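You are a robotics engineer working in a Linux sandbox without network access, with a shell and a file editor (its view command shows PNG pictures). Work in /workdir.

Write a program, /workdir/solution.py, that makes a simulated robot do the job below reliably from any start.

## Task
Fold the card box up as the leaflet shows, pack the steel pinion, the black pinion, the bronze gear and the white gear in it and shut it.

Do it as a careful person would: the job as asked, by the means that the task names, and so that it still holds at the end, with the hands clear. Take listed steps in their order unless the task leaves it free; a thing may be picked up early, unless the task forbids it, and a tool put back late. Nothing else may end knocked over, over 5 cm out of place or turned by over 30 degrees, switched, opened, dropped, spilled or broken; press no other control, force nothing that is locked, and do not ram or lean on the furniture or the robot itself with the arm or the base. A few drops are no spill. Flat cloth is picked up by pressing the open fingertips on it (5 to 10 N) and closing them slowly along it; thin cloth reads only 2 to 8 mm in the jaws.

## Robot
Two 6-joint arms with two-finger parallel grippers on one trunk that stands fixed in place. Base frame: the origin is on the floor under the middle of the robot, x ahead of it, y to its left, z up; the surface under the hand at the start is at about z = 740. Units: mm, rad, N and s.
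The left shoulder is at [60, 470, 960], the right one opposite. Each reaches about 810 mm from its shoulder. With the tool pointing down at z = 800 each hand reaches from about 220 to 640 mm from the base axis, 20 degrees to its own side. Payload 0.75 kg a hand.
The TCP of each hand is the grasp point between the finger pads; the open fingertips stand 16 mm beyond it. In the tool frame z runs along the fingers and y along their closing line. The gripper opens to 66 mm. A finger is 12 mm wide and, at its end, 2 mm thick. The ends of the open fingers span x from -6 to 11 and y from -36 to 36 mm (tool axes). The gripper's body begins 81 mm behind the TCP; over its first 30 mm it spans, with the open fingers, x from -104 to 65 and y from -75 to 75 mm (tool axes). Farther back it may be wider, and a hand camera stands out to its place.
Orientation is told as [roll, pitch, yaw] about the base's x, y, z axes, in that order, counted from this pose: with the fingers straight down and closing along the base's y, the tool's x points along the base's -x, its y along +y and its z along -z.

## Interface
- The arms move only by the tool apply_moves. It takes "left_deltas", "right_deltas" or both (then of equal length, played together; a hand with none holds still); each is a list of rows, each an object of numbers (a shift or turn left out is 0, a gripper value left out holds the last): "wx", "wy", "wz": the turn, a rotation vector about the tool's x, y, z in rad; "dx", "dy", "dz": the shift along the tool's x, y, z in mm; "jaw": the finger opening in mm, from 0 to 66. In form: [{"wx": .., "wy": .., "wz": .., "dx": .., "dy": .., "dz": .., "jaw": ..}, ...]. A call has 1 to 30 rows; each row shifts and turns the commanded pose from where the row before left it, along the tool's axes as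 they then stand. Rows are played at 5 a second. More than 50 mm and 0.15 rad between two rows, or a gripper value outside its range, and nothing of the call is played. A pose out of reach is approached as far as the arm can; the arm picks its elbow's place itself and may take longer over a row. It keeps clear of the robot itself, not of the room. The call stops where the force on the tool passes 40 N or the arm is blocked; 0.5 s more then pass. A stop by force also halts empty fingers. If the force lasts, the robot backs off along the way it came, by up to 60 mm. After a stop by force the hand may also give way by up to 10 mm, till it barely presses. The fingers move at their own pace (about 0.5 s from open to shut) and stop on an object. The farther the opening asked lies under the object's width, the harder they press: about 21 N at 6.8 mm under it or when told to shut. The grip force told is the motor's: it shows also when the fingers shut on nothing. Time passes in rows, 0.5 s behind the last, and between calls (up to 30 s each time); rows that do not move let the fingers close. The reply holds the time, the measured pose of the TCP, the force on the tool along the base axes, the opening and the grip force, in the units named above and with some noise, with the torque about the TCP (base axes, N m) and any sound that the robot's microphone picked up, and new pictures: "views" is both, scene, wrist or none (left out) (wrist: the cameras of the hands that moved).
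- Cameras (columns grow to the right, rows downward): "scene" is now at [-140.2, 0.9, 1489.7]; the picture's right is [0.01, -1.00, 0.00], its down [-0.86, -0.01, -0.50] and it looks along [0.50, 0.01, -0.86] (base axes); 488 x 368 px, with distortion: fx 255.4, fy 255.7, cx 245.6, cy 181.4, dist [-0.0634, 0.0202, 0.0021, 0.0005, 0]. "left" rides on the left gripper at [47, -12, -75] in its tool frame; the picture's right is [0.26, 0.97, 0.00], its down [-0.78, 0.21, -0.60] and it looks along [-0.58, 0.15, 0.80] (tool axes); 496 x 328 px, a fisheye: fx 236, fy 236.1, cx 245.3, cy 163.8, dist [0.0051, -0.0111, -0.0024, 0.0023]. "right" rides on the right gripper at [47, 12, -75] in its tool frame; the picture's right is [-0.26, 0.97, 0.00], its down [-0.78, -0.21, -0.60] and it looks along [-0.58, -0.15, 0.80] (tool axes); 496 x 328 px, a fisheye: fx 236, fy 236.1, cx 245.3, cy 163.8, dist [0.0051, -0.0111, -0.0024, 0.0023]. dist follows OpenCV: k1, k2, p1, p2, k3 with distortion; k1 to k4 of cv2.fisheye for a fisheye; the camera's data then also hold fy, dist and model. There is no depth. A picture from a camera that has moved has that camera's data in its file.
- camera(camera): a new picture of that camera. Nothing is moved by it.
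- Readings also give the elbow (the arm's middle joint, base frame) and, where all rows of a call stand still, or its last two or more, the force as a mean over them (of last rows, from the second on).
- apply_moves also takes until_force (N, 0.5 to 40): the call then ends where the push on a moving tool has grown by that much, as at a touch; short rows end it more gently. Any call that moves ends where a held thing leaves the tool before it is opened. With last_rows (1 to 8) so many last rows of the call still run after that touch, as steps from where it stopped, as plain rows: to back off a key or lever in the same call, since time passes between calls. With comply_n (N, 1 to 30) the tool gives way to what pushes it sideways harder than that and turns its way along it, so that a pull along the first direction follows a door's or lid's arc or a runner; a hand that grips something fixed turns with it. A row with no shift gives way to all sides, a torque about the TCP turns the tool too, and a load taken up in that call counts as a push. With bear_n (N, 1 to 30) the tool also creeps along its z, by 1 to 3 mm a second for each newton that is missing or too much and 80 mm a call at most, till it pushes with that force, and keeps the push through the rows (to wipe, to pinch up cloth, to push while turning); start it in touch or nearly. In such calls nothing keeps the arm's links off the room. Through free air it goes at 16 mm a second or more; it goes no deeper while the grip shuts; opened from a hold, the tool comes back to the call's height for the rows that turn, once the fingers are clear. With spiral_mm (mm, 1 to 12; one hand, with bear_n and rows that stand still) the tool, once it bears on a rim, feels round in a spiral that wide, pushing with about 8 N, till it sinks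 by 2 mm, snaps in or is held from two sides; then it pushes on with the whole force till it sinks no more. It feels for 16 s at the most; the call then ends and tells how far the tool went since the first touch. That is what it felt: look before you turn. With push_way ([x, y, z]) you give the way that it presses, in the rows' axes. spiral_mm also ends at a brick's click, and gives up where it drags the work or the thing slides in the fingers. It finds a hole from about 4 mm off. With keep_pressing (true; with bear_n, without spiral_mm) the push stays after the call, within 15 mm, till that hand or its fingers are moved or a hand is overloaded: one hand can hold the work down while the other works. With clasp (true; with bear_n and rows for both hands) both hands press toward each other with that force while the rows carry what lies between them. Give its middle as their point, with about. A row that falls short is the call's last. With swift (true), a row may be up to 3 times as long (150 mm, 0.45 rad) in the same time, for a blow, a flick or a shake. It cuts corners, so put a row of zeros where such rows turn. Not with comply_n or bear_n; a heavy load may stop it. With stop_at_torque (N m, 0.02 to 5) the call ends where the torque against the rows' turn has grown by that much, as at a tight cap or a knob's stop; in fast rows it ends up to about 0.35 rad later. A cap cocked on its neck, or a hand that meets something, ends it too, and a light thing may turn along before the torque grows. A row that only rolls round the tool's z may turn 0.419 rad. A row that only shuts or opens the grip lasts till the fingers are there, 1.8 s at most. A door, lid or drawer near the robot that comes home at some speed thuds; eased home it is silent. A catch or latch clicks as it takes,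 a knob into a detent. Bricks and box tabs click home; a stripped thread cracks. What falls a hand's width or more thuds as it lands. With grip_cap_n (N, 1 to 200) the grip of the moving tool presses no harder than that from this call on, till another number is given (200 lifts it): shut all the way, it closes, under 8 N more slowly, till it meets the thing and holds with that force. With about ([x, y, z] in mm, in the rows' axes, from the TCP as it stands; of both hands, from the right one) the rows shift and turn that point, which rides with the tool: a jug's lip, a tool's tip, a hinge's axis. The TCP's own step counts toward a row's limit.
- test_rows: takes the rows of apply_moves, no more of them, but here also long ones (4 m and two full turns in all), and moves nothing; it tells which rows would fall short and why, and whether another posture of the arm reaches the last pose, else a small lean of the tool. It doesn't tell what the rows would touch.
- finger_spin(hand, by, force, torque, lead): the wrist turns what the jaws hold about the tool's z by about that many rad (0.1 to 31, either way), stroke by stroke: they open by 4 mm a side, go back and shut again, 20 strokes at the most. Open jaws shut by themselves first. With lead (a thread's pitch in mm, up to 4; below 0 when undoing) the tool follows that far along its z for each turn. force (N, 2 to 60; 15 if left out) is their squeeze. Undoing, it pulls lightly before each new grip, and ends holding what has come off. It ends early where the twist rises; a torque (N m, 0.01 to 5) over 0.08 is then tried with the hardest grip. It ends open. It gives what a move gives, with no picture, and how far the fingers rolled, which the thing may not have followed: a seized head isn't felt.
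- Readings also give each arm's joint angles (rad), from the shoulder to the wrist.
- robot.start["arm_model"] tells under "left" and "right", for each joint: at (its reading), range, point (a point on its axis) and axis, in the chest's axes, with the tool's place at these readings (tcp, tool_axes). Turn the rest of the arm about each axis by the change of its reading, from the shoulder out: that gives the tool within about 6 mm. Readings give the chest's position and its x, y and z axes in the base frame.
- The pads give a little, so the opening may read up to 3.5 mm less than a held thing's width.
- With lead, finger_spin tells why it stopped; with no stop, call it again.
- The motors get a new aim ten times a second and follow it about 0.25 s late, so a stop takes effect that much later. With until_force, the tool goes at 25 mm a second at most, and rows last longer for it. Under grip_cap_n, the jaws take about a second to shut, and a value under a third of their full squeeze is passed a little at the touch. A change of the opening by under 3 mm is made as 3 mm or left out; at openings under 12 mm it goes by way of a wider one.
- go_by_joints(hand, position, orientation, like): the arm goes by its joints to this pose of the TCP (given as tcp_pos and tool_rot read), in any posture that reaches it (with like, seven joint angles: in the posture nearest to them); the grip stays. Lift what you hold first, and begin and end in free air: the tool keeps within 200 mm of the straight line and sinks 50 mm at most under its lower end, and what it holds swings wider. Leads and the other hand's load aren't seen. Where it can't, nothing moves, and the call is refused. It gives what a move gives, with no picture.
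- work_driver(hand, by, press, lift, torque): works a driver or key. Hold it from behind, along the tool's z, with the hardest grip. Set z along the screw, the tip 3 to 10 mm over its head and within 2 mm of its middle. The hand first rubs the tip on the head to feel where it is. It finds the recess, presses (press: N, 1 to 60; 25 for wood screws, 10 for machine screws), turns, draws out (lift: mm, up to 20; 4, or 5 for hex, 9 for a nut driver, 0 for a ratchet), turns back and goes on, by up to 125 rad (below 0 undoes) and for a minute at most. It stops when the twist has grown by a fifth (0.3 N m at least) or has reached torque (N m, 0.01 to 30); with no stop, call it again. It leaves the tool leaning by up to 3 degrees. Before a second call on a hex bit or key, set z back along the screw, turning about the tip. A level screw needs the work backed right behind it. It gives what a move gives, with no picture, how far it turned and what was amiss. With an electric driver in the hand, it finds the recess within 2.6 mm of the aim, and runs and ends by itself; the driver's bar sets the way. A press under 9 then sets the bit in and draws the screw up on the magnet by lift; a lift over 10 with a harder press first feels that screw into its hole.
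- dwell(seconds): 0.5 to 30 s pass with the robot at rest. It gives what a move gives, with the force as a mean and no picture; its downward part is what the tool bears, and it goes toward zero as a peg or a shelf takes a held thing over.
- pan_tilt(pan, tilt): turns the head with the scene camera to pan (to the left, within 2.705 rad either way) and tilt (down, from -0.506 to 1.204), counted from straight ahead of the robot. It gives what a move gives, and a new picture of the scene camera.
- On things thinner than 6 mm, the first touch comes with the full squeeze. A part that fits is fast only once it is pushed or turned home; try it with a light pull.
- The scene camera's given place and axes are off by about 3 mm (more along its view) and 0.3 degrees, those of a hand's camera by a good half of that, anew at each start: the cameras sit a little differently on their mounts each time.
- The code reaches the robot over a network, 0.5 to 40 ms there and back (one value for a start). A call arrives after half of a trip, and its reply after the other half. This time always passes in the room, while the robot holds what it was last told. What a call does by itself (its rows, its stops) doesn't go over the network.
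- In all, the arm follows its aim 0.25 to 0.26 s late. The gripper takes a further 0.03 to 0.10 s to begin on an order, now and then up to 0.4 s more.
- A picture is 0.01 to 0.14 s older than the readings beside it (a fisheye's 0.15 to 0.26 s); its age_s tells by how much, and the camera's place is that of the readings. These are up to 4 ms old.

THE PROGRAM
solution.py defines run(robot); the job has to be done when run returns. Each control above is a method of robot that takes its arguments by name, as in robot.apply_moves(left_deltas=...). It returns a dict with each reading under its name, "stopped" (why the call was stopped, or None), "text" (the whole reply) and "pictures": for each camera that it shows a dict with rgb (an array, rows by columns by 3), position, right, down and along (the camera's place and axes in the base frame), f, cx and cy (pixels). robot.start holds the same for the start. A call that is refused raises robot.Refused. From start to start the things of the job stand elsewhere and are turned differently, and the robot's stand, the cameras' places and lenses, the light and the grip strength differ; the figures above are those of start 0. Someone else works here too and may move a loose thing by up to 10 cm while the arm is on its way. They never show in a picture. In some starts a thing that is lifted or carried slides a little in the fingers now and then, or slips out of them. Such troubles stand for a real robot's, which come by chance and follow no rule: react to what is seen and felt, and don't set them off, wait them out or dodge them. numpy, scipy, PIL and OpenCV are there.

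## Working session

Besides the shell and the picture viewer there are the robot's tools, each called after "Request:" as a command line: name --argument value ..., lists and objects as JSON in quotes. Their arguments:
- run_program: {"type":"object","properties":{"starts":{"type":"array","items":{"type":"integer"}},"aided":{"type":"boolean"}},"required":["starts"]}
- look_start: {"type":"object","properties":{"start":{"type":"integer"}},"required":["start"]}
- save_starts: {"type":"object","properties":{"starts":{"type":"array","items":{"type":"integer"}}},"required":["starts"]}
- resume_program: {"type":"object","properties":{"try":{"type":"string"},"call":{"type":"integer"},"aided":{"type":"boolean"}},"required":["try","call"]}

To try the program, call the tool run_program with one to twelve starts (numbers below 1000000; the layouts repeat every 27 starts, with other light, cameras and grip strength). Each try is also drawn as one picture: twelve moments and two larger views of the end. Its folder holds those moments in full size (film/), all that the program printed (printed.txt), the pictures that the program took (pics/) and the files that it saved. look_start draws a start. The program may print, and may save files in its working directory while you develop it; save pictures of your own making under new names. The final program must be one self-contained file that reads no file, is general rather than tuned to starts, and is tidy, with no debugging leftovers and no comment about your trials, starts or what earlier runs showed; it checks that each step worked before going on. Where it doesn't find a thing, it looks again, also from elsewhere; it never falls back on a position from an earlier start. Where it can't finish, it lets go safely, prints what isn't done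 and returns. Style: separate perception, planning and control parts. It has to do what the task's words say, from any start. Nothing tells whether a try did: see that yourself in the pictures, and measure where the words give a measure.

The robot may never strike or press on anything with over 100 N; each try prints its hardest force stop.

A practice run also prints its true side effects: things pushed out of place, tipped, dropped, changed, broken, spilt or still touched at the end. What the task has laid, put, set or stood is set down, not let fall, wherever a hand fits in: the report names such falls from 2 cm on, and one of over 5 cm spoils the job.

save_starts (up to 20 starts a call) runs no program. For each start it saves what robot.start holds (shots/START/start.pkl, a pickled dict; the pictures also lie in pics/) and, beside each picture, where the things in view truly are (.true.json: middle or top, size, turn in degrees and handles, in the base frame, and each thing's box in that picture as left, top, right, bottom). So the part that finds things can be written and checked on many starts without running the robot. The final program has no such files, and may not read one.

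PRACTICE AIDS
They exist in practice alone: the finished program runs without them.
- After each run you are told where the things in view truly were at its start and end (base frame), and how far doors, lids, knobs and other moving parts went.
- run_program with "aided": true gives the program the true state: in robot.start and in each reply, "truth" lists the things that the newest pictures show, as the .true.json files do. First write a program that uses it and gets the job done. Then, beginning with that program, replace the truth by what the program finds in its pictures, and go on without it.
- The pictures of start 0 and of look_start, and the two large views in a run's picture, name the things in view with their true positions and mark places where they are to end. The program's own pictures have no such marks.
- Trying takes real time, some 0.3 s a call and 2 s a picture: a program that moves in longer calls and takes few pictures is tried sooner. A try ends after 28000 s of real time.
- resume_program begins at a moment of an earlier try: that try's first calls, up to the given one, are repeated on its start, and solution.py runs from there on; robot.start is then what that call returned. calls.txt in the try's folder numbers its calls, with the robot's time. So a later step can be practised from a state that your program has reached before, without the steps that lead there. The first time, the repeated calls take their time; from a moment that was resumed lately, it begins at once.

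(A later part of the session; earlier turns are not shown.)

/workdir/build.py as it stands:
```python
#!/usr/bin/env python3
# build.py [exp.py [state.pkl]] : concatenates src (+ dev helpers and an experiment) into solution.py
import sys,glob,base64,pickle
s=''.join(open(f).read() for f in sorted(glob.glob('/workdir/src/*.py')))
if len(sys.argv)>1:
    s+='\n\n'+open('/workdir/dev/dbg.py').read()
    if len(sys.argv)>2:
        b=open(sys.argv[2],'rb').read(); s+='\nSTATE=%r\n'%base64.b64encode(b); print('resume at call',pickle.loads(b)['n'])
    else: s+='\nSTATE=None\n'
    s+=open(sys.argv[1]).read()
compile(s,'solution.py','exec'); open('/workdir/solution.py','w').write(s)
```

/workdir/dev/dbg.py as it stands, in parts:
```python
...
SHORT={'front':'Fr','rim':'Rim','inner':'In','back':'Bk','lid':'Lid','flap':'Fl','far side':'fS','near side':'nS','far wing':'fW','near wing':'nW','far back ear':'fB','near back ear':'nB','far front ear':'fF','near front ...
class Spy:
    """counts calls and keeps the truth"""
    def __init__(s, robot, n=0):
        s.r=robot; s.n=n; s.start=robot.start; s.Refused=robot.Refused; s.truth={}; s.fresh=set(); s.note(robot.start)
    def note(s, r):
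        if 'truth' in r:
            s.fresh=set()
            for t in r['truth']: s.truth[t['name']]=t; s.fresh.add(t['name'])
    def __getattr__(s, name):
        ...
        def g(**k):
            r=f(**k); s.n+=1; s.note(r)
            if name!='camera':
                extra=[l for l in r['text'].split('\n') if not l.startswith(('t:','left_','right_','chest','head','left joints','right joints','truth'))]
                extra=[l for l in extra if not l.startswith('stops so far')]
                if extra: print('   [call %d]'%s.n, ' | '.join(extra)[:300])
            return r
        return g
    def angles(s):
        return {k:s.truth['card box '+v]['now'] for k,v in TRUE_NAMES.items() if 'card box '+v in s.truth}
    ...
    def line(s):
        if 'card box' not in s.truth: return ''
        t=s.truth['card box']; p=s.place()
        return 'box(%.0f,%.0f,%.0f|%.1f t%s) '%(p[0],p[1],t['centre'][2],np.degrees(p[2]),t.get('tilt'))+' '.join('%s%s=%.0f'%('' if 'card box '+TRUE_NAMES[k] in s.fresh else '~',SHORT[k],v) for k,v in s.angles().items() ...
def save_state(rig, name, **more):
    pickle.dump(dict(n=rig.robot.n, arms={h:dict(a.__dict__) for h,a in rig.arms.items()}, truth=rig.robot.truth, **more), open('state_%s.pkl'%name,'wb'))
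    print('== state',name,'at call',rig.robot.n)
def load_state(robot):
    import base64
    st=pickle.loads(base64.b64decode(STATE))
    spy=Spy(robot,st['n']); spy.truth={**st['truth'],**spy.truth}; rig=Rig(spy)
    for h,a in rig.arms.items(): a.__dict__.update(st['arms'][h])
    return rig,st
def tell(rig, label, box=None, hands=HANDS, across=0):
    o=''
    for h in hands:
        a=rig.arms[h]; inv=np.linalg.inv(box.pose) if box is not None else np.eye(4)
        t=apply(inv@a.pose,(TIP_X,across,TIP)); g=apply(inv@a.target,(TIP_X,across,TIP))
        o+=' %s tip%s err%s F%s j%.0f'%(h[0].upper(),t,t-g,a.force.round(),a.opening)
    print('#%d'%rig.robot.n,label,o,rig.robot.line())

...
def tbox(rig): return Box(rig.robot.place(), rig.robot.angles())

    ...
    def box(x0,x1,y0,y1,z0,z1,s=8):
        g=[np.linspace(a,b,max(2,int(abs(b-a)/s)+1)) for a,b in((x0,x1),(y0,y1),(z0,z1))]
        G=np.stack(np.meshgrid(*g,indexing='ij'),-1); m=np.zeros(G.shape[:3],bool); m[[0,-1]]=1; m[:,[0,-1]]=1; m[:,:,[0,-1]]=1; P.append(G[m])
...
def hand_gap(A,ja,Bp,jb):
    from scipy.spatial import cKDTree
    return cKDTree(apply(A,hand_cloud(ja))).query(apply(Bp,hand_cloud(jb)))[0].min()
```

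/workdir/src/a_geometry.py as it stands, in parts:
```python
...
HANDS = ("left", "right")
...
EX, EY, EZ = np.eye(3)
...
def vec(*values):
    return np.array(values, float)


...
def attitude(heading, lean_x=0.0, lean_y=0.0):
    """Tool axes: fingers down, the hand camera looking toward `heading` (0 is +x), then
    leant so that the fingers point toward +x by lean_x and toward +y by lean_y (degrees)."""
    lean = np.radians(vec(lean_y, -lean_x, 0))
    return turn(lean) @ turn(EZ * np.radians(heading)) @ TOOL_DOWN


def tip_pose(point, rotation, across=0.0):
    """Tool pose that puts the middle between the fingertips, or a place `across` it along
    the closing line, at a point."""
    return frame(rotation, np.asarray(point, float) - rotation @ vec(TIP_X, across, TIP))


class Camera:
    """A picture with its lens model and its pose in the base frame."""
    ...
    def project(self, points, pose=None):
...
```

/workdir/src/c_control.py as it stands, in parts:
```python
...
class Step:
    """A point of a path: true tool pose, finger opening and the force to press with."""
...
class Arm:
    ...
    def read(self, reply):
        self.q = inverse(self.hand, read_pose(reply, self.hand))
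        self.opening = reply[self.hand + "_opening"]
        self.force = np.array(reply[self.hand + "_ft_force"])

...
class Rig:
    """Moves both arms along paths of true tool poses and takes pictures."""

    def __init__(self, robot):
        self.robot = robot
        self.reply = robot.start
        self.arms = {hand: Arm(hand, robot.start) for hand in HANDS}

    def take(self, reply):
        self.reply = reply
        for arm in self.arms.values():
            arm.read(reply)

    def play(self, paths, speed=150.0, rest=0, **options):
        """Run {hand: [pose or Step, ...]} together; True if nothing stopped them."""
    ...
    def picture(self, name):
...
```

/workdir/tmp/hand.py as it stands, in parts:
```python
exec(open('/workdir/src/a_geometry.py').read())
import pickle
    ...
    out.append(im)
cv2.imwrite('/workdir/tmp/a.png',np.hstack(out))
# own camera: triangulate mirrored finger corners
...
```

Request:
resume_program --try "014_start0" --call 69 --aided true

```text
start 0: the program ran to its end; ended at 138 s after 20 calls; force stops 1, the hardest at 40 N; side effects: sb box is still touched; picture: runs/015_start0/film.png
truly, at the start (base frame, mm): card box middle [381.0, 28.0, 741.0], turned 0.0 degrees; steel pinion middle [606.0, 103.0, 749.0], turned -39.0 degrees; card box inside top [381.0, 29.0, 743.0], turned 0.0 degrees; black pinion middle [591.0, 231.0, 749.0], turned 88.0 degrees; bronze gear middle [583.0, 299.0, 749.0], turned -73.0 degrees; white gear middle [583.0, -101.0, 749.0], turned 9.0 degrees; card box front wall middle [380.0, -81.0, 741.0], turned to -0.0 degrees (shut 90.0, open 0.0); card box wall top middle [380.0, -110.0, 741.0], turned to -0.0 degrees (shut 90.0, open 0.0); card box inner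 wall middle [380.0, -140.0, 741.0], turned to -0.0 degrees (shut 90.0, open 0.0); card box left front ear middle [272.0, -79.0, 741.0], turned to -0.0 degrees (shut 90.0, open 0.0); card box left side middle [273.0, 29.0, 741.0], turned to -0.0 degrees (shut 90.0, open 0.0); card box right front ear middle [488.0, -81.0, 741.0], turned to -0.0 degrees (shut 90.0, open 0.0); card box lid middle [383.0, 239.0, 741.0], turned to 0.0 degrees (shut 90.0, open 0.0); card box back wall middle [382.0, 136.0, 741.0], turned to -0.0 degrees (shut 90.0, open 0.0); card box right side middle [489.0, 27.0, 741.0], turned to -0.0 degrees (shut 90.0, open 0.0); card box left lid wing middle [285.0, 243.0, 741.0], turned to 0.0 degrees (shut 90.0, open 0.0)
truly, at the end (base frame, mm): card box middle [466.0, 49.0, 742.0], turned 12.0 degrees; steel pinion middle [620.0, 107.0, 749.0], turned -49.0 degrees; card box inside top [465.0, 51.0, 743.0], turned 12.0 degrees; white gear middle [609.0, -102.0, 749.0], turned -10.0 degrees; card box left side middle [361.0, 28.0, 751.0], turned to 20.5 degrees (shut 90.0, open 0.0); card box back wall middle [444.0, 155.0, 741.0], turned to -0.0 degrees (shut 90.0, open 0.0); card box left front ear middle [383.0, -78.0, 751.0], turned to -0.0 degrees (shut 90.0, open 0.0); card box left back ear middle [340.0, 133.0, 751.0], turned to 0.0 degrees (shut 90.0, open 0.0); card box front wall middle [488.0, -57.0, 742.0], turned to 0.0 degrees (shut 90.0, open 0.0); card box right side middle [572.0, 71.0, 742.0], turned to 0.4 degrees (shut 90.0, open 0.0); card box wall top middle [494.0, -86.0, 742.0], turned to 0.0 degrees (shut 90.0, open 0.0); card box right back ear middle [550.0, 176.0, 742.0], turned to 0.3 degrees (shut 90.0, open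 0.0); card box right front ear middle [593.0, -34.0, 742.0], turned to 0.4 degrees (shut 90.0, open 0.0); card box inner wall middle [500.0, -115.0, 742.0], turned to -0.0 degrees (shut 90.0, open 0.0); card box lid middle [423.0, 256.0, 741.0], turned to 0.0 degrees (shut 90.0, open 0.0); card box left lid wing middle [327.0, 240.0, 742.0], turned to 0.1 degrees (shut 90.0, open 0.0)
truly, parts that move: card box front wall turns from 90 (shut) to 0 (open) degrees: -0 at the start, -0 to 0.3 on the way, 0 at the end; card box wall top turns from 90 (shut) to 0 (open) degrees: -0 at the start, -0 to -0 on the way, 0 at the end; card box inner wall turns from 90 (shut) to 0 (open) degrees: -0 at the start, -0 to -0 on the way, -0 at the end; card box left front ear turns from 90 (shut) to 0 (open) degrees: -0 at the start, -0 to -0 on the way, -0 at the end; card box left side turns from 90 (shut) to 0 (open) degrees: -0 at the start, -0 to 63.8 on the way, 20.5 at the end; card box right front ear turns from 90 (shut) to 0 (open) degrees: -0 at the start, -0 to 0.5 on the way, 0.4 at the end; card box lid turns from 90 (shut) to 0 (open) degrees: 0 at the start, -0.1 to 0 on the way, 0 at the end; card box back wall turns from 90 (shut) to 0 (open) degrees: -0 at the start, -0 to 0.1 on the way, -0 at the end
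   [call 71] right hand out of reach, approached as far as the arm can: row 3 (row 3: the arm would meet the robot's body; short by 9.0 mm and 0.035 rad)
gap 59.944762450576334
   [call 72] right hand out of reach, approached as far as the arm can: row 1 (row 1: the arm would meet the robot's body; short by 33.0 mm and 0.035 rad)
#72 th70  R tip[-132.4  -13.1   28.4] err[0. 0. 0.] F[9. 6. 1.] j0 box(410,23,741|1.4 t0) nS=24
    23.6 -> 23.3
gap 53.77363333019303
#74 th90  R tip[-111.1  -22.4   23.4] err[-25.6  -2.4 -20.1] F[-17. -17.  11.] j0 box(421,29,741|2.8 t0) nS=45
    44.8 -> 31.2
gap 52.1317918828386
#76 th105  R tip[-100.   -19.1   28.2] err[-25.5   0.9 -15. ] F[-21. -20.  18.] j0 box(428,34,741|1.8 t0) nS=52
    52.1 -> 31.2
gap 48.05771079064163
#78 th120  R tip[-94.6 -17.   21.3] err[-30.6   3.  -18.5] F[-20. -14.  12.] j0 box(441,40,741|3.5 t0) nS=36
    35.5 -> 31.2
== state mid at call 79
gap 44.883662858838896
#81 th135  R tip[-84.7 -21.    9. ] err[-30.  -1. -25.] F[-19. -15.  11.] j0 box(454,47,741|7.4 t0) nS=17
    16.9 -> 24.5
gap 45.358148091074916
   [call 83] stopped in row 18 (right hand): the force on the tool passed its limit at 40 N (the readings are from after the stop); the commanded pose is now the measured one
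#83 th150  R tip[-81.5 -22.9   4.9] err[0. 0. 0.] F[0. 0. 5.] j0 box(457,48,741|8.8 t0) nS=8
    7.8 -> 28.3
gap 51.43073680292945
#85 th165  R tip[-40.6 -18.4  19.5] err[1.4 1.6 3.3] F[-6. -8.  4.] j0 box(471,54,741|12.4 t0) nS=20
    20.3 -> 20.5
gap 54.2889092477163
#87 th175  R tip[-39.7 -18.4  13.8] err[0.4 1.6 4.7] F[-5. -8.  7.] j0 box(470,53,742|12.2 t0) nS=12
    11.6 -> 20.5
#89 pic  L tip[28.4 30.9  6.2] err[18.4 10.9  1.2] F[ 0.  1. -0.] j0 R tip[-72.4 -21.3  40.7] err[-1.5 -1.3 -1.6] F[ 6. 10. -6.] j0 box(466,49,742|11.7 t0) nS=20
== state end at call 89
```

```bash
cd /workdir
python3 - <<'EOF'
import re
s=open('/workdir/dev/dbg.py').read()
s=s.replace("""                if extra: print('   [call %d]'%s.n, ' | '.join(extra)[:300])
""","""                if extra: print('   [call %d]'%s.n, ' | '.join(extra)[:300])
                if STRICT and 'out of reach' in r['text']: raise SystemError('out of reach')
""").replace("class Spy:","STRICT=True\nclass Spy:")
open('/workdir/dev/dbg.py','w').write(s)
EOF
cat > dev/e1.py <<'EOF'
def run(robot):
    rig,st=load_state(robot); box=tbox(rig); B=box.pose
    L,R=rig.arms['left'],rig.arms['right']
    hold=attitude(-90,0,-45); Y=-40
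    rig.play({'left':[Step(push=(0,0,0)),B@tip_pose((-20,0,20),hold),B@tip_pose((10,65,20),hold),B@tip_pose((10,65,5),hold),Step(push=(0,0,-22))]},80)
    a=attitude(90,5,30); c=33*np.sign((a[:,1]@-EX))
    def at(th,r=42,off=1.5):
        t=np.radians(th); return B@tip_pose(vec(-81.5,Y,3.5)+r*vec(-np.cos(t),0,np.sin(t))+off*vec(-np.sin(t),0,-np.cos(t)),a,c)
    def st(th,f):
        t=np.radians(th); return Step(at(th),push=f*vec(np.sin(t),0,np.cos(t)))
    rig.play({'right':[B@tip_pose((-145,Y,20),a,c)]},80,rest=2)
    last=25
    for th in (75,90,105,120,135,150,165,175):
        print('gap',hand_gap(at(th),66,L.pose,0))
        rig.play({'right':[st(t,7) for t in np.arange(last,th+1,5)]},100,rest=1); tell(rig,'th%d'%th,box,['right'],c); top=rig.robot.angles()['near side']
        last=max(25,th-70)
        rig.play({'right':[st(t,0) for t in np.arange(th,last-1,-5)]},100,rest=1); print('   ',top,'->',rig.robot.angles()['near side'])
        if th==120: save_state(rig,'mid'); rig.picture('scene')
    rig.picture('scene'); tell(rig,'pic',box,HANDS)
    save_state(rig,'end')
EOF
./build.py dev/e1.py runs/014_start0/state_end.pkl
```

```text
resume at call 69
```

Request:
resume_program --try "014_start0" --call 69 --aided true

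```text
start 0: the program ran to its end; ended at 144 s after 20 calls; force stops 0; side effects: sb box is still touched; sb box left side is still touched; picture: runs/016_start0/film.png
truly, at the start (base frame, mm): card box middle [381.0, 28.0, 741.0], turned 0.0 degrees; steel pinion middle [606.0, 103.0, 749.0], turned -39.0 degrees; card box inside top [381.0, 29.0, 743.0], turned 0.0 degrees; black pinion middle [591.0, 231.0, 749.0], turned 88.0 degrees; bronze gear middle [583.0, 299.0, 749.0], turned -73.0 degrees; white gear middle [583.0, -101.0, 749.0], turned 9.0 degrees; card box front wall middle [380.0, -81.0, 741.0], turned to -0.0 degrees (shut 90.0, open 0.0); card box wall top middle [380.0, -110.0, 741.0], turned to -0.0 degrees (shut 90.0, open 0.0); card box inner wall middle [380.0, -140.0, 741.0], turned to -0.0 degrees (shut 90.0, open 0.0); card box left front ear middle [272.0, -79.0, 741.0], turned to -0.0 degrees (shut 90.0, open 0.0); card box left side middle [273.0, 29.0, 741.0], turned to -0.0 degrees (shut 90.0, open 0.0); card box right front ear middle [488.0, -81.0, 741.0], turned to -0.0 degrees (shut 90.0, open 0.0); card box lid middle [383.0, 239.0, 741.0], turned to 0.0 degrees (shut 90.0, open 0.0); card box back wall middle [382.0, 136.0, 741.0], turned to -0.0 degrees (shut 90.0, open 0.0); card box right side middle [489.0, 27.0, 741.0], turned to -0.0 degrees (shut 90.0, open 0.0); card box left lid wing middle [285.0, 243.0, 741.0], turned to 0.0 degrees (shut 90.0, open 0.0)
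truly, at the end (base frame, mm): card box middle [418.0, 26.0, 741.0], turned 3.0 degrees; steel pinion middle [606.0, 103.0, 749.0], turned -39.0 degrees; card box inside top [417.0, 27.0, 743.0], turned 3.0 degrees; black pinion middle [591.0, 231.0, 749.0], turned 88.0 degrees; bronze gear middle [583.0, 299.0, 749.0], turned -73.0 degrees; white gear middle [583.0, -101.0, 749.0], turned 9.0 degrees; card box back wall middle [411.0, 134.0, 742.0], turned to 0.2 degrees (shut 90.0, open 0.0); card box left side middle [336.0, 21.0, 768.0], turned to 89.6 degrees (shut 90.0, open 0.0); card box left front ear middle [326.0, -83.0, 768.0], turned to -33.6 degrees (shut 90.0, open 0.0); card box front wall middle [424.0, -83.0, 742.0], turned to 0.1 degrees (shut 90.0, open 0.0); card box right back ear middle [519.0, 139.0, 742.0], turned to 0.2 degrees (shut 90.0, open 0.0); card box left back ear middle [313.0, 122.0, 768.0], turned to -35.4 degrees (shut 90.0, open 0.0); card box wall top middle [425.0, -112.0, 742.0], turned to -0.0 degrees (shut 90.0, open 0.0); card box right side middle [526.0, 32.0, 742.0], turned to 0.1 degrees (shut 90.0, open 0.0); card box lid middle [405.0, 236.0, 742.0], turned to -0.2 degrees (shut 90.0, open 0.0); card box inner wall middle [427.0, -142.0, 742.0], turned to -0.0 degrees (shut 90.0, open 0.0)
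truly, parts that move: card box front wall turns from 90 (shut) to 0 (open) degrees: -0 at the start, -0 to 0.1 on the way, 0.1 at the end; card box wall top turns from 90 (shut) to 0 (open) degrees: -0 at the start, -0 to -0 on the way, -0 at the end; card box inner wall turns from 90 (shut) to 0 (open) degrees: -0 at the start, -0 to -0 on the way, -0 at the end; card box left front ear turns from 90 (shut) to 0 (open) degrees: -0 at the start, -68.8 to -0 on the way, -33.6 at the end; card box left side turns from 90 (shut) to 0 (open) degrees: -0 at the start, -0 to 159.7 on the way, 89.6 at the end; card box right front ear turns from 90 (shut) to 0 (open) degrees: -0 at the start, -0 to -0 on the way, -0 at the end; card box lid turns from 90 (shut) to 0 (open) degrees: 0 at the start, -0.2 to 0 on the way, -0.2 at the end; card box back wall turns from 90 (shut) to 0 (open) degrees: -0 at the start, -0 to 0.2 on the way, 0.2 at the end
gap 78.70151798249171
#72 th75  R tip[-86.3 -37.5  50.1] err[7.6 2.5 6.5] F[-12.  -8.   3.] j66 box(413,23,741|2.5 t0) nS=81
    81.4 -> 39.4
gap 75.97831721190852
#74 th90  R tip[-76.3 -40.   48.8] err[6.7 0.  3.3] F[-11.  -7.   3.] j66 box(413,23,741|2.8 t0) nS=92
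    91.9 -> 45.1
gap 72.86596704148157
#76 th105  R tip[-66.  -40.   47.7] err[6.1 0.  3.3] F[-11.  -8.   5.] j66 box(414,23,741|3.2 t0) nS=106
    105.5 -> 52.2
gap 69.9967321181119
#78 th120  R tip[-55.7 -40.1  43.3] err[ 6.1 -0.1  2.7] F[-11.  -6.   5.] j66 box(414,22,741|3.0 t0) nS=120
    120.5 -> 60.5
== state mid at call 79
gap 66.77811456314076
#81 th135  R tip[-48.7 -40.8  35.3] err[ 4.2 -0.8  1.1] F[-10.  -8.   6.] j66 box(414,22,741|3.0 t0) nS=134
    134.4 -> 68.8
gap 63.58820121144816
#83 th150  R tip[-44.1 -41.   31.3] err[ 1.8 -1.   5.5] F[-14. -13.  15.] j66 box(414,22,741|3.0 t0) nS=143 nB=-16 nF=-16
    142.7 -> 76.4
gap 61.61469146939147
#85 th165  R tip[-40.  -40.   26.1] err[ 1.3  0.  10.3] F[-15. -18.  23.] j66 box(417,25,741|3.2 t0) nS=150 nB=-36 nF=-36
    149.8 -> 82.9
gap 62.83639613772474
#87 th175  R tip[-39. -41.  19.] err[ 0.8 -1.  10.3] F[-14. -20.  25.] j66 box(417,26,741|3.2 t0) nS=160 nB=-74 nF=-69
    159.7 -> 89.6
#89 pic  L tip[16.9 69.   6. ] err[6.9 4.  1. ] F[-2.  4. 21.] j0 R tip[-41.1 -41.1  47. ] err[-1.9 -0.3 -0.2] F[10.  9. -6.] j66 box(418,26,741|3.2 t0) nS=90 nB=-35 nF=-34
== state end at call 89
```

```bash
cd /workdir && cat > dev/e1.py <<'EOF'
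def run(robot):
    rig,st=load_state(robot); box=tbox(rig); B=box.pose
    L,R=rig.arms['left'],rig.arms['right']
    Y=-40
    a=attitude(90,5,30); c=33*np.sign((a[:,1]@-EX))
    def at(th,r=42,off=1.5):
        t=np.radians(th); return B@tip_pose(vec(-81.5,Y,3.5)+r*vec(-np.cos(t),0,np.sin(t))+off*vec(-np.sin(t),0,-np.cos(t)),a,c)
    def st(th,f):
        t=np.radians(th); return Step(at(th),push=f*vec(np.sin(t),0,np.cos(t)))
    def cyc(th,hold,last=45):
        rig.play({'right':[st(t,4) for t in np.arange(last,th+1,5)]},100,rest=1)
        if hold: rig.take(rig.robot.dwell(seconds=hold))
        top=rig.robot.angles()['near side']; F=R.force.copy()
        rig.play({'right':[st(t,0) for t in np.arange(th,last-1,-5)]},100,rest=1); print('hold',hold,top,'->',rig.robot.angles()['near side'],F, rig.robot.line())
    for th,hold in ((120,0),(120,0),(120,0),(120,5),(120,20),(120,30),(130,0),(130,20),(138,0),(138,20)):
        cyc(th,hold)
    rig.take(rig.robot.dwell(seconds=30)); print(rig.robot.line())
    save_state(rig,'end')
EOF
./build.py dev/e1.py runs/016_start0/state_mid.pkl
```

```text
resume at call 79
```

Request:
resume_program --try "016_start0" --call 79 --aided true

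```text
start 0: the program ran to its end; ended at 322 s after 26 calls; force stops 0; side effects: sb box is still touched; picture: runs/017_start0/film.png
truly, at the start (base frame, mm): card box middle [381.0, 28.0, 741.0], turned 0.0 degrees; steel pinion middle [606.0, 103.0, 749.0], turned -39.0 degrees; card box inside top [381.0, 29.0, 743.0], turned 0.0 degrees; black pinion middle [591.0, 231.0, 749.0], turned 88.0 degrees; bronze gear middle [583.0, 299.0, 749.0], turned -73.0 degrees; white gear middle [583.0, -101.0, 749.0], turned 9.0 degrees; card box front wall middle [380.0, -81.0, 741.0], turned to -0.0 degrees (shut 90.0, open 0.0); card box wall top middle [380.0, -110.0, 741.0], turned to -0.0 degrees (shut 90.0, open 0.0); card box inner wall middle [380.0, -140.0, 741.0], turned to -0.0 degrees (shut 90.0, open 0.0); card box left front ear middle [272.0, -79.0, 741.0], turned to -0.0 degrees (shut 90.0, open 0.0); card box left side middle [273.0, 29.0, 741.0], turned to -0.0 degrees (shut 90.0, open 0.0); card box right front ear middle [488.0, -81.0, 741.0], turned to -0.0 degrees (shut 90.0, open 0.0); card box lid middle [383.0, 239.0, 741.0], turned to 0.0 degrees (shut 90.0, open 0.0); card box back wall middle [382.0, 136.0, 741.0], turned to -0.0 degrees (shut 90.0, open 0.0); card box right side middle [489.0, 27.0, 741.0], turned to -0.0 degrees (shut 90.0, open 0.0); card box left lid wing middle [285.0, 243.0, 741.0], turned to 0.0 degrees (shut 90.0, open 0.0)
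truly, at the end (base frame, mm): card box middle [416.0, 23.0, 741.0], turned 4.0 degrees; steel pinion middle [606.0, 103.0, 749.0], turned -39.0 degrees; card box inside top [416.0, 25.0, 743.0], turned 4.0 degrees; black pinion middle [591.0, 231.0, 749.0], turned 88.0 degrees; white gear middle [583.0, -101.0, 749.0], turned 9.0 degrees; card box back wall middle [410.0, 131.0, 742.0], turned to 0.2 degrees (shut 90.0, open 0.0); card box left side middle [331.0, 18.0, 768.0], turned to 81.0 degrees (shut 90.0, open 0.0); card box left front ear middle [337.0, -90.0, 768.0], turned to -1.1 degrees (shut 90.0, open 0.0); card box left back ear middle [324.0, 125.0, 768.0], turned to -1.1 degrees (shut 90.0, open 0.0); card box right back ear middle [517.0, 137.0, 742.0], turned to 0.2 degrees (shut 90.0, open 0.0); card box front wall middle [423.0, -85.0, 742.0], turned to 0.0 degrees (shut 90.0, open 0.0); card box right side middle [524.0, 30.0, 742.0], turned to 0.1 degrees (shut 90.0, open 0.0); card box wall top middle [425.0, -115.0, 742.0], turned to -0.0 degrees (shut 90.0, open 0.0); card box lid middle [403.0, 234.0, 742.0], turned to -0.2 degrees (shut 90.0, open 0.0); card box inner wall middle [427.0, -144.0, 742.0], turned to -0.0 degrees (shut 90.0, open 0.0); card box right lid wing middle [500.0, 243.0, 742.0], turned to 0.0 degrees (shut 90.0, open 0.0)
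truly, parts that move: card box front wall turns from 90 (shut) to 0 (open) degrees: -0 at the start, -0 to 0.1 on the way, 0 at the end; card box wall top turns from 90 (shut) to 0 (open) degrees: -0 at the start, -0 to -0 on the way, -0 at the end; card box inner wall turns from 90 (shut) to 0 (open) degrees: -0 at the start, -0 to -0 on the way, -0 at the end; card box left front ear turns from 90 (shut) to 0 (open) degrees: -0 at the start, -3.6 to -0 on the way, -1.1 at the end; card box left side turns from 90 (shut) to 0 (open) degrees: -0 at the start, -0 to 136.4 on the way, 81 at the end; card box right front ear turns from 90 (shut) to 0 (open) degrees: -0 at the start, -0 to -0 on the way, -0 at the end; card box lid turns from 90 (shut) to 0 (open) degrees: 0 at the start, -0.2 to 0 on the way, -0.2 at the end; card box back wall turns from 90 (shut) to 0 (open) degrees: -0 at the start, -0 to 0.2 on the way, 0.2 at the end
hold 0 121.9 -> 64.6 [-11.7  -7.9   4.2] box(414,22,741|3.0 t0) nS=65
hold 0 122.9 -> 67.3 [-11.7  -8.3   3.1] box(414,22,741|3.0 t0) nS=67
hold 0 121.7 -> 68.5 [-12.8  -8.8   3.9] box(414,22,741|3.2 t0) nS=68
hold 5 124.0 -> 72.7 [-8.4 -5.8  3.7] box(415,22,741|3.2 t0) nS=73
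hold 20 123.6 -> 72.8 [-5.3 -3.4  3.7] box(415,22,741|3.3 t0) nS=73
hold 30 125.7 -> 74.3 [-2.2 -0.9  3.4] box(416,23,741|3.2 t0) nS=74
hold 0 131.7 -> 75.8 [-11.1  -8.    4.8] box(416,23,741|3.2 t0) nS=76
hold 20 133.6 -> 79.3 [-3.6 -1.9  4.4] box(416,23,741|3.5 t0) nS=79
hold 0 135.5 -> 79.7 [-12.1  -9.4   6.9] box(416,23,741|3.5 t0) nS=80 nB=-1 nF=-1
hold 20 136.4 -> 81.1 [-4.5 -3.5  4.6] box(416,23,741|3.5 t0) nS=81 nB=-1 nF=-1
box(416,23,741|3.5 t0) nS=81 nB=-1 nF=-1
== state end at call 105
```

```bash
cd /workdir
ls runs; python3 - <<'EOF'
import pickle,json,glob,numpy as np
P=np.load('/workdir/tmp/poses.npy')
for k in range(27):
    T={}
    for f in glob.glob(f'/workdir/shots/{k}/pics/*.true.json'):
        for t in json.load(open(f)): T[t['name']]=t
    print(k,'box %4.0f %4.0f %4.0f |'%(P[k][0],P[k][1],np.degrees(P[k][2])),' '.join('%s(%3.0f,%4.0f)'%(n[:2],*T[n]['centre'][:2]) for n in ('steel pinion','black pinion','bronze gear','white gear') if n in T), [n for n in T if not n.startswith('card') and 'gear' not in n and 'pinion' not in n])
EOF
```

```text
003_start0
004_start0
005_start0
006_start0
006_start1
007_start0
008_start0
009_start0
010_start0
011_start0
012_start0
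013_start0
014_start0
015_start0
016_start0
017_start0Traceback (most recent call last):
  File "<stdin>", line 6, in <module>
TypeError: string indices must be integers, not 'str'
```

```bash
cd /workdir && python3 - <<'EOF'
import pickle,json,glob,numpy as np
P=np.load('/workdir/tmp/poses.npy')
G={}
for k in range(27):
    T={}
    for f in glob.glob(f'/workdir/shots/{k}/pics/*.true.json'):
        d=json.load(open(f))
        if isinstance(d,dict): d=d['things']
        for t in d: T[t['name']]=t
    G[k]=T
    print(k,'box %4.0f %4.0f %4.0f |'%(P[k][0],P[k][1],np.degrees(P[k][2])),' '.join('%s(%3.0f,%4.0f|%.0f)'%(n[:2],*T[n]['centre'][:2],T[n]['size'][0]) for n in ('steel pinion','black pinion','bronze gear','white gear') if n in T), [n for n in T if not n.startswith('card') and 'gear' not in n and 'pinion' not in n])
pickle.dump(G,open('tmp/truth27.pkl','wb'))
EOF
cat > tmp/top.py <<'EOF'
exec(open('/workdir/src/a_geometry.py').read())
import pickle,sys
ims=[]
for k in map(int,sys.argv[1:]):
    st=pickle.load(open(f'/workdir/shots/{k}/start.pkl','rb')); c=Camera(st['pictures']['scene'])
    X,Y=np.meshgrid(np.arange(950,100,-3.3),np.arange(750,-750,-3.3),indexing='ij'); G=np.stack([X,Y,X*0+740],-1)
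    uv=c.project(G).astype('f4'); im=cv2.remap(c.rgb,uv[...,0],uv[...,1],cv2.INTER_LINEAR)[...,::-1].copy()
    for x in (200,400,600,800): cv2.line(im,(0,int((950-x)/3.3)),(500,int((950-x)/3.3)),(0,0,255),1)
    for y in (-400,0,400): cv2.line(im,(int((750-y)/3.3),0),(int((750-y)/3.3),300),(0,0,255),1)
    cv2.putText(im,str(k),(3,18),0,0.7,(0,255,255),2); ims.append(im)
while len(ims)%4: ims.append(ims[0]*0)
cv2.imwrite('/workdir/tmp/a.png',np.vstack([np.hstack(ims[r*4:r*4+4]) for r in range(len(ims)//4)]))
EOF
python3 tmp/top.py $(seq 0 26)
```

```text
0 box  381   28   -1 | st(606, 103|44) bl(591, 231|39) br(583, 299|47) wh(583,-101|49) []
1 box  321   70   18 | st(481, 185|44) bl(557, 154|39) br(533,  44|47) wh(500,-116|49) []
2 box  268   33   21 | st(494, 300|44) bl(488, 176|39) br(506,  25|47) wh(505,-100|49) []
3 box  270   21   -7 | st(547, 135|44) bl(518, 214|39) br(522,  19|47) wh(442,-157|49) []
4 box  314 -128   -4 | st(552, 177|44) bl(550,   8|39) br(575, -92|47) wh(495,-227|49) []
5 box  311 -100  -23 | st(533, 129|44) bl(576,  -1|39) br(578, -96|47) wh(574,-184|49) []
6 box  307  -44   30 | st(496, 213|44) bl(531, 133|39) br(532,   0|47) wh(533, -75|49) []
7 box  332  -46   11 | st(472, 158|44) bl(499,  48|39) br(491, -34|47) wh(495,-233|49) []
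8 box  297  -62    2 | st(549,  44|44) bl(475,   0|39) br(437,-300|47) wh(511,-140|49) []
9 box  289   -8  -29 | st(546,  78|44) bl(517, 230|39) br(504, -19|47) wh(500,-100|49) []
10 box  328  145  -11 | st(531, 211|44) bl(523, 341|39) br(571,  60|47) wh(567,-117|49) []
11 box  342 -103    9 | st(508, 215|44) bl(473, 148|39) br(500,  -1|47) wh(521, -77|49) []
12 box  315  109   16 | st(520,  81|44) bl(536, 279|39) br(506,  -2|47) wh(462,-153|49) []
13 box  368 -177   14 | st(568, 171|44) bl(603,  52|39) br(583, -49|47) wh(568,-163|49) []
14 box  350 -101    4 | st(574, 145|44) bl(527,  24|39) br(590, -94|47) wh(546,-251|49) []
15 box  310  -11    6 | st(533,  94|44) bl(562,  16|39) br(582, -62|47) wh(530,-166|49) []
16 box  328   12   15 | st(513, 221|44) bl(554, 144|39) br(547,  25|47) wh(550, -78|49) []
17 box  316   78   33 | st(522, 225|44) bl(506,  82|39) br(513, -49|47) wh(538,-154|49) []
18 box  269  -22  -17 | st(494,-222|44) bl(507,  32|39) br(487, 114|47) wh(456,-102|49) []
19 box  330 -117  -16 | st(518, 217|44) bl(549,  77|39) br(551,  -3|47) wh(529,-175|49) []
20 box  339  -81    1 | st(497, 198|44) bl(498,  93|39) br(505, -22|47) wh(534,-116|49) []
21 box  327   -9  -27 | st(569,  97|44) bl(557, 198|39) br(545, -72|47) wh(556,-229|49) []
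22 box  321  -93   -1 | st(515, 148|44) bl(507,  51|39) br(513, -46|47) wh(531,-189|49) []
23 box  347   82  -25 | st(577, 219|44) bl(565, 126|39) br(545,  36|47) wh(567,-104|49) []
24 box  358   -8   32 | st(533,  53|44) bl(582, -14|39) br(559,-129|47) wh(465,-240|49) []
25 box  289  119   26 | st(481, 212|44) bl(546,  91|39) br(511, -30|47) wh(518,-120|49) []
26 box  275  -37  -11 | st(520, -26|44) bl(537, 107|39) br(515,-134|47) wh(425,-266|49) []
```

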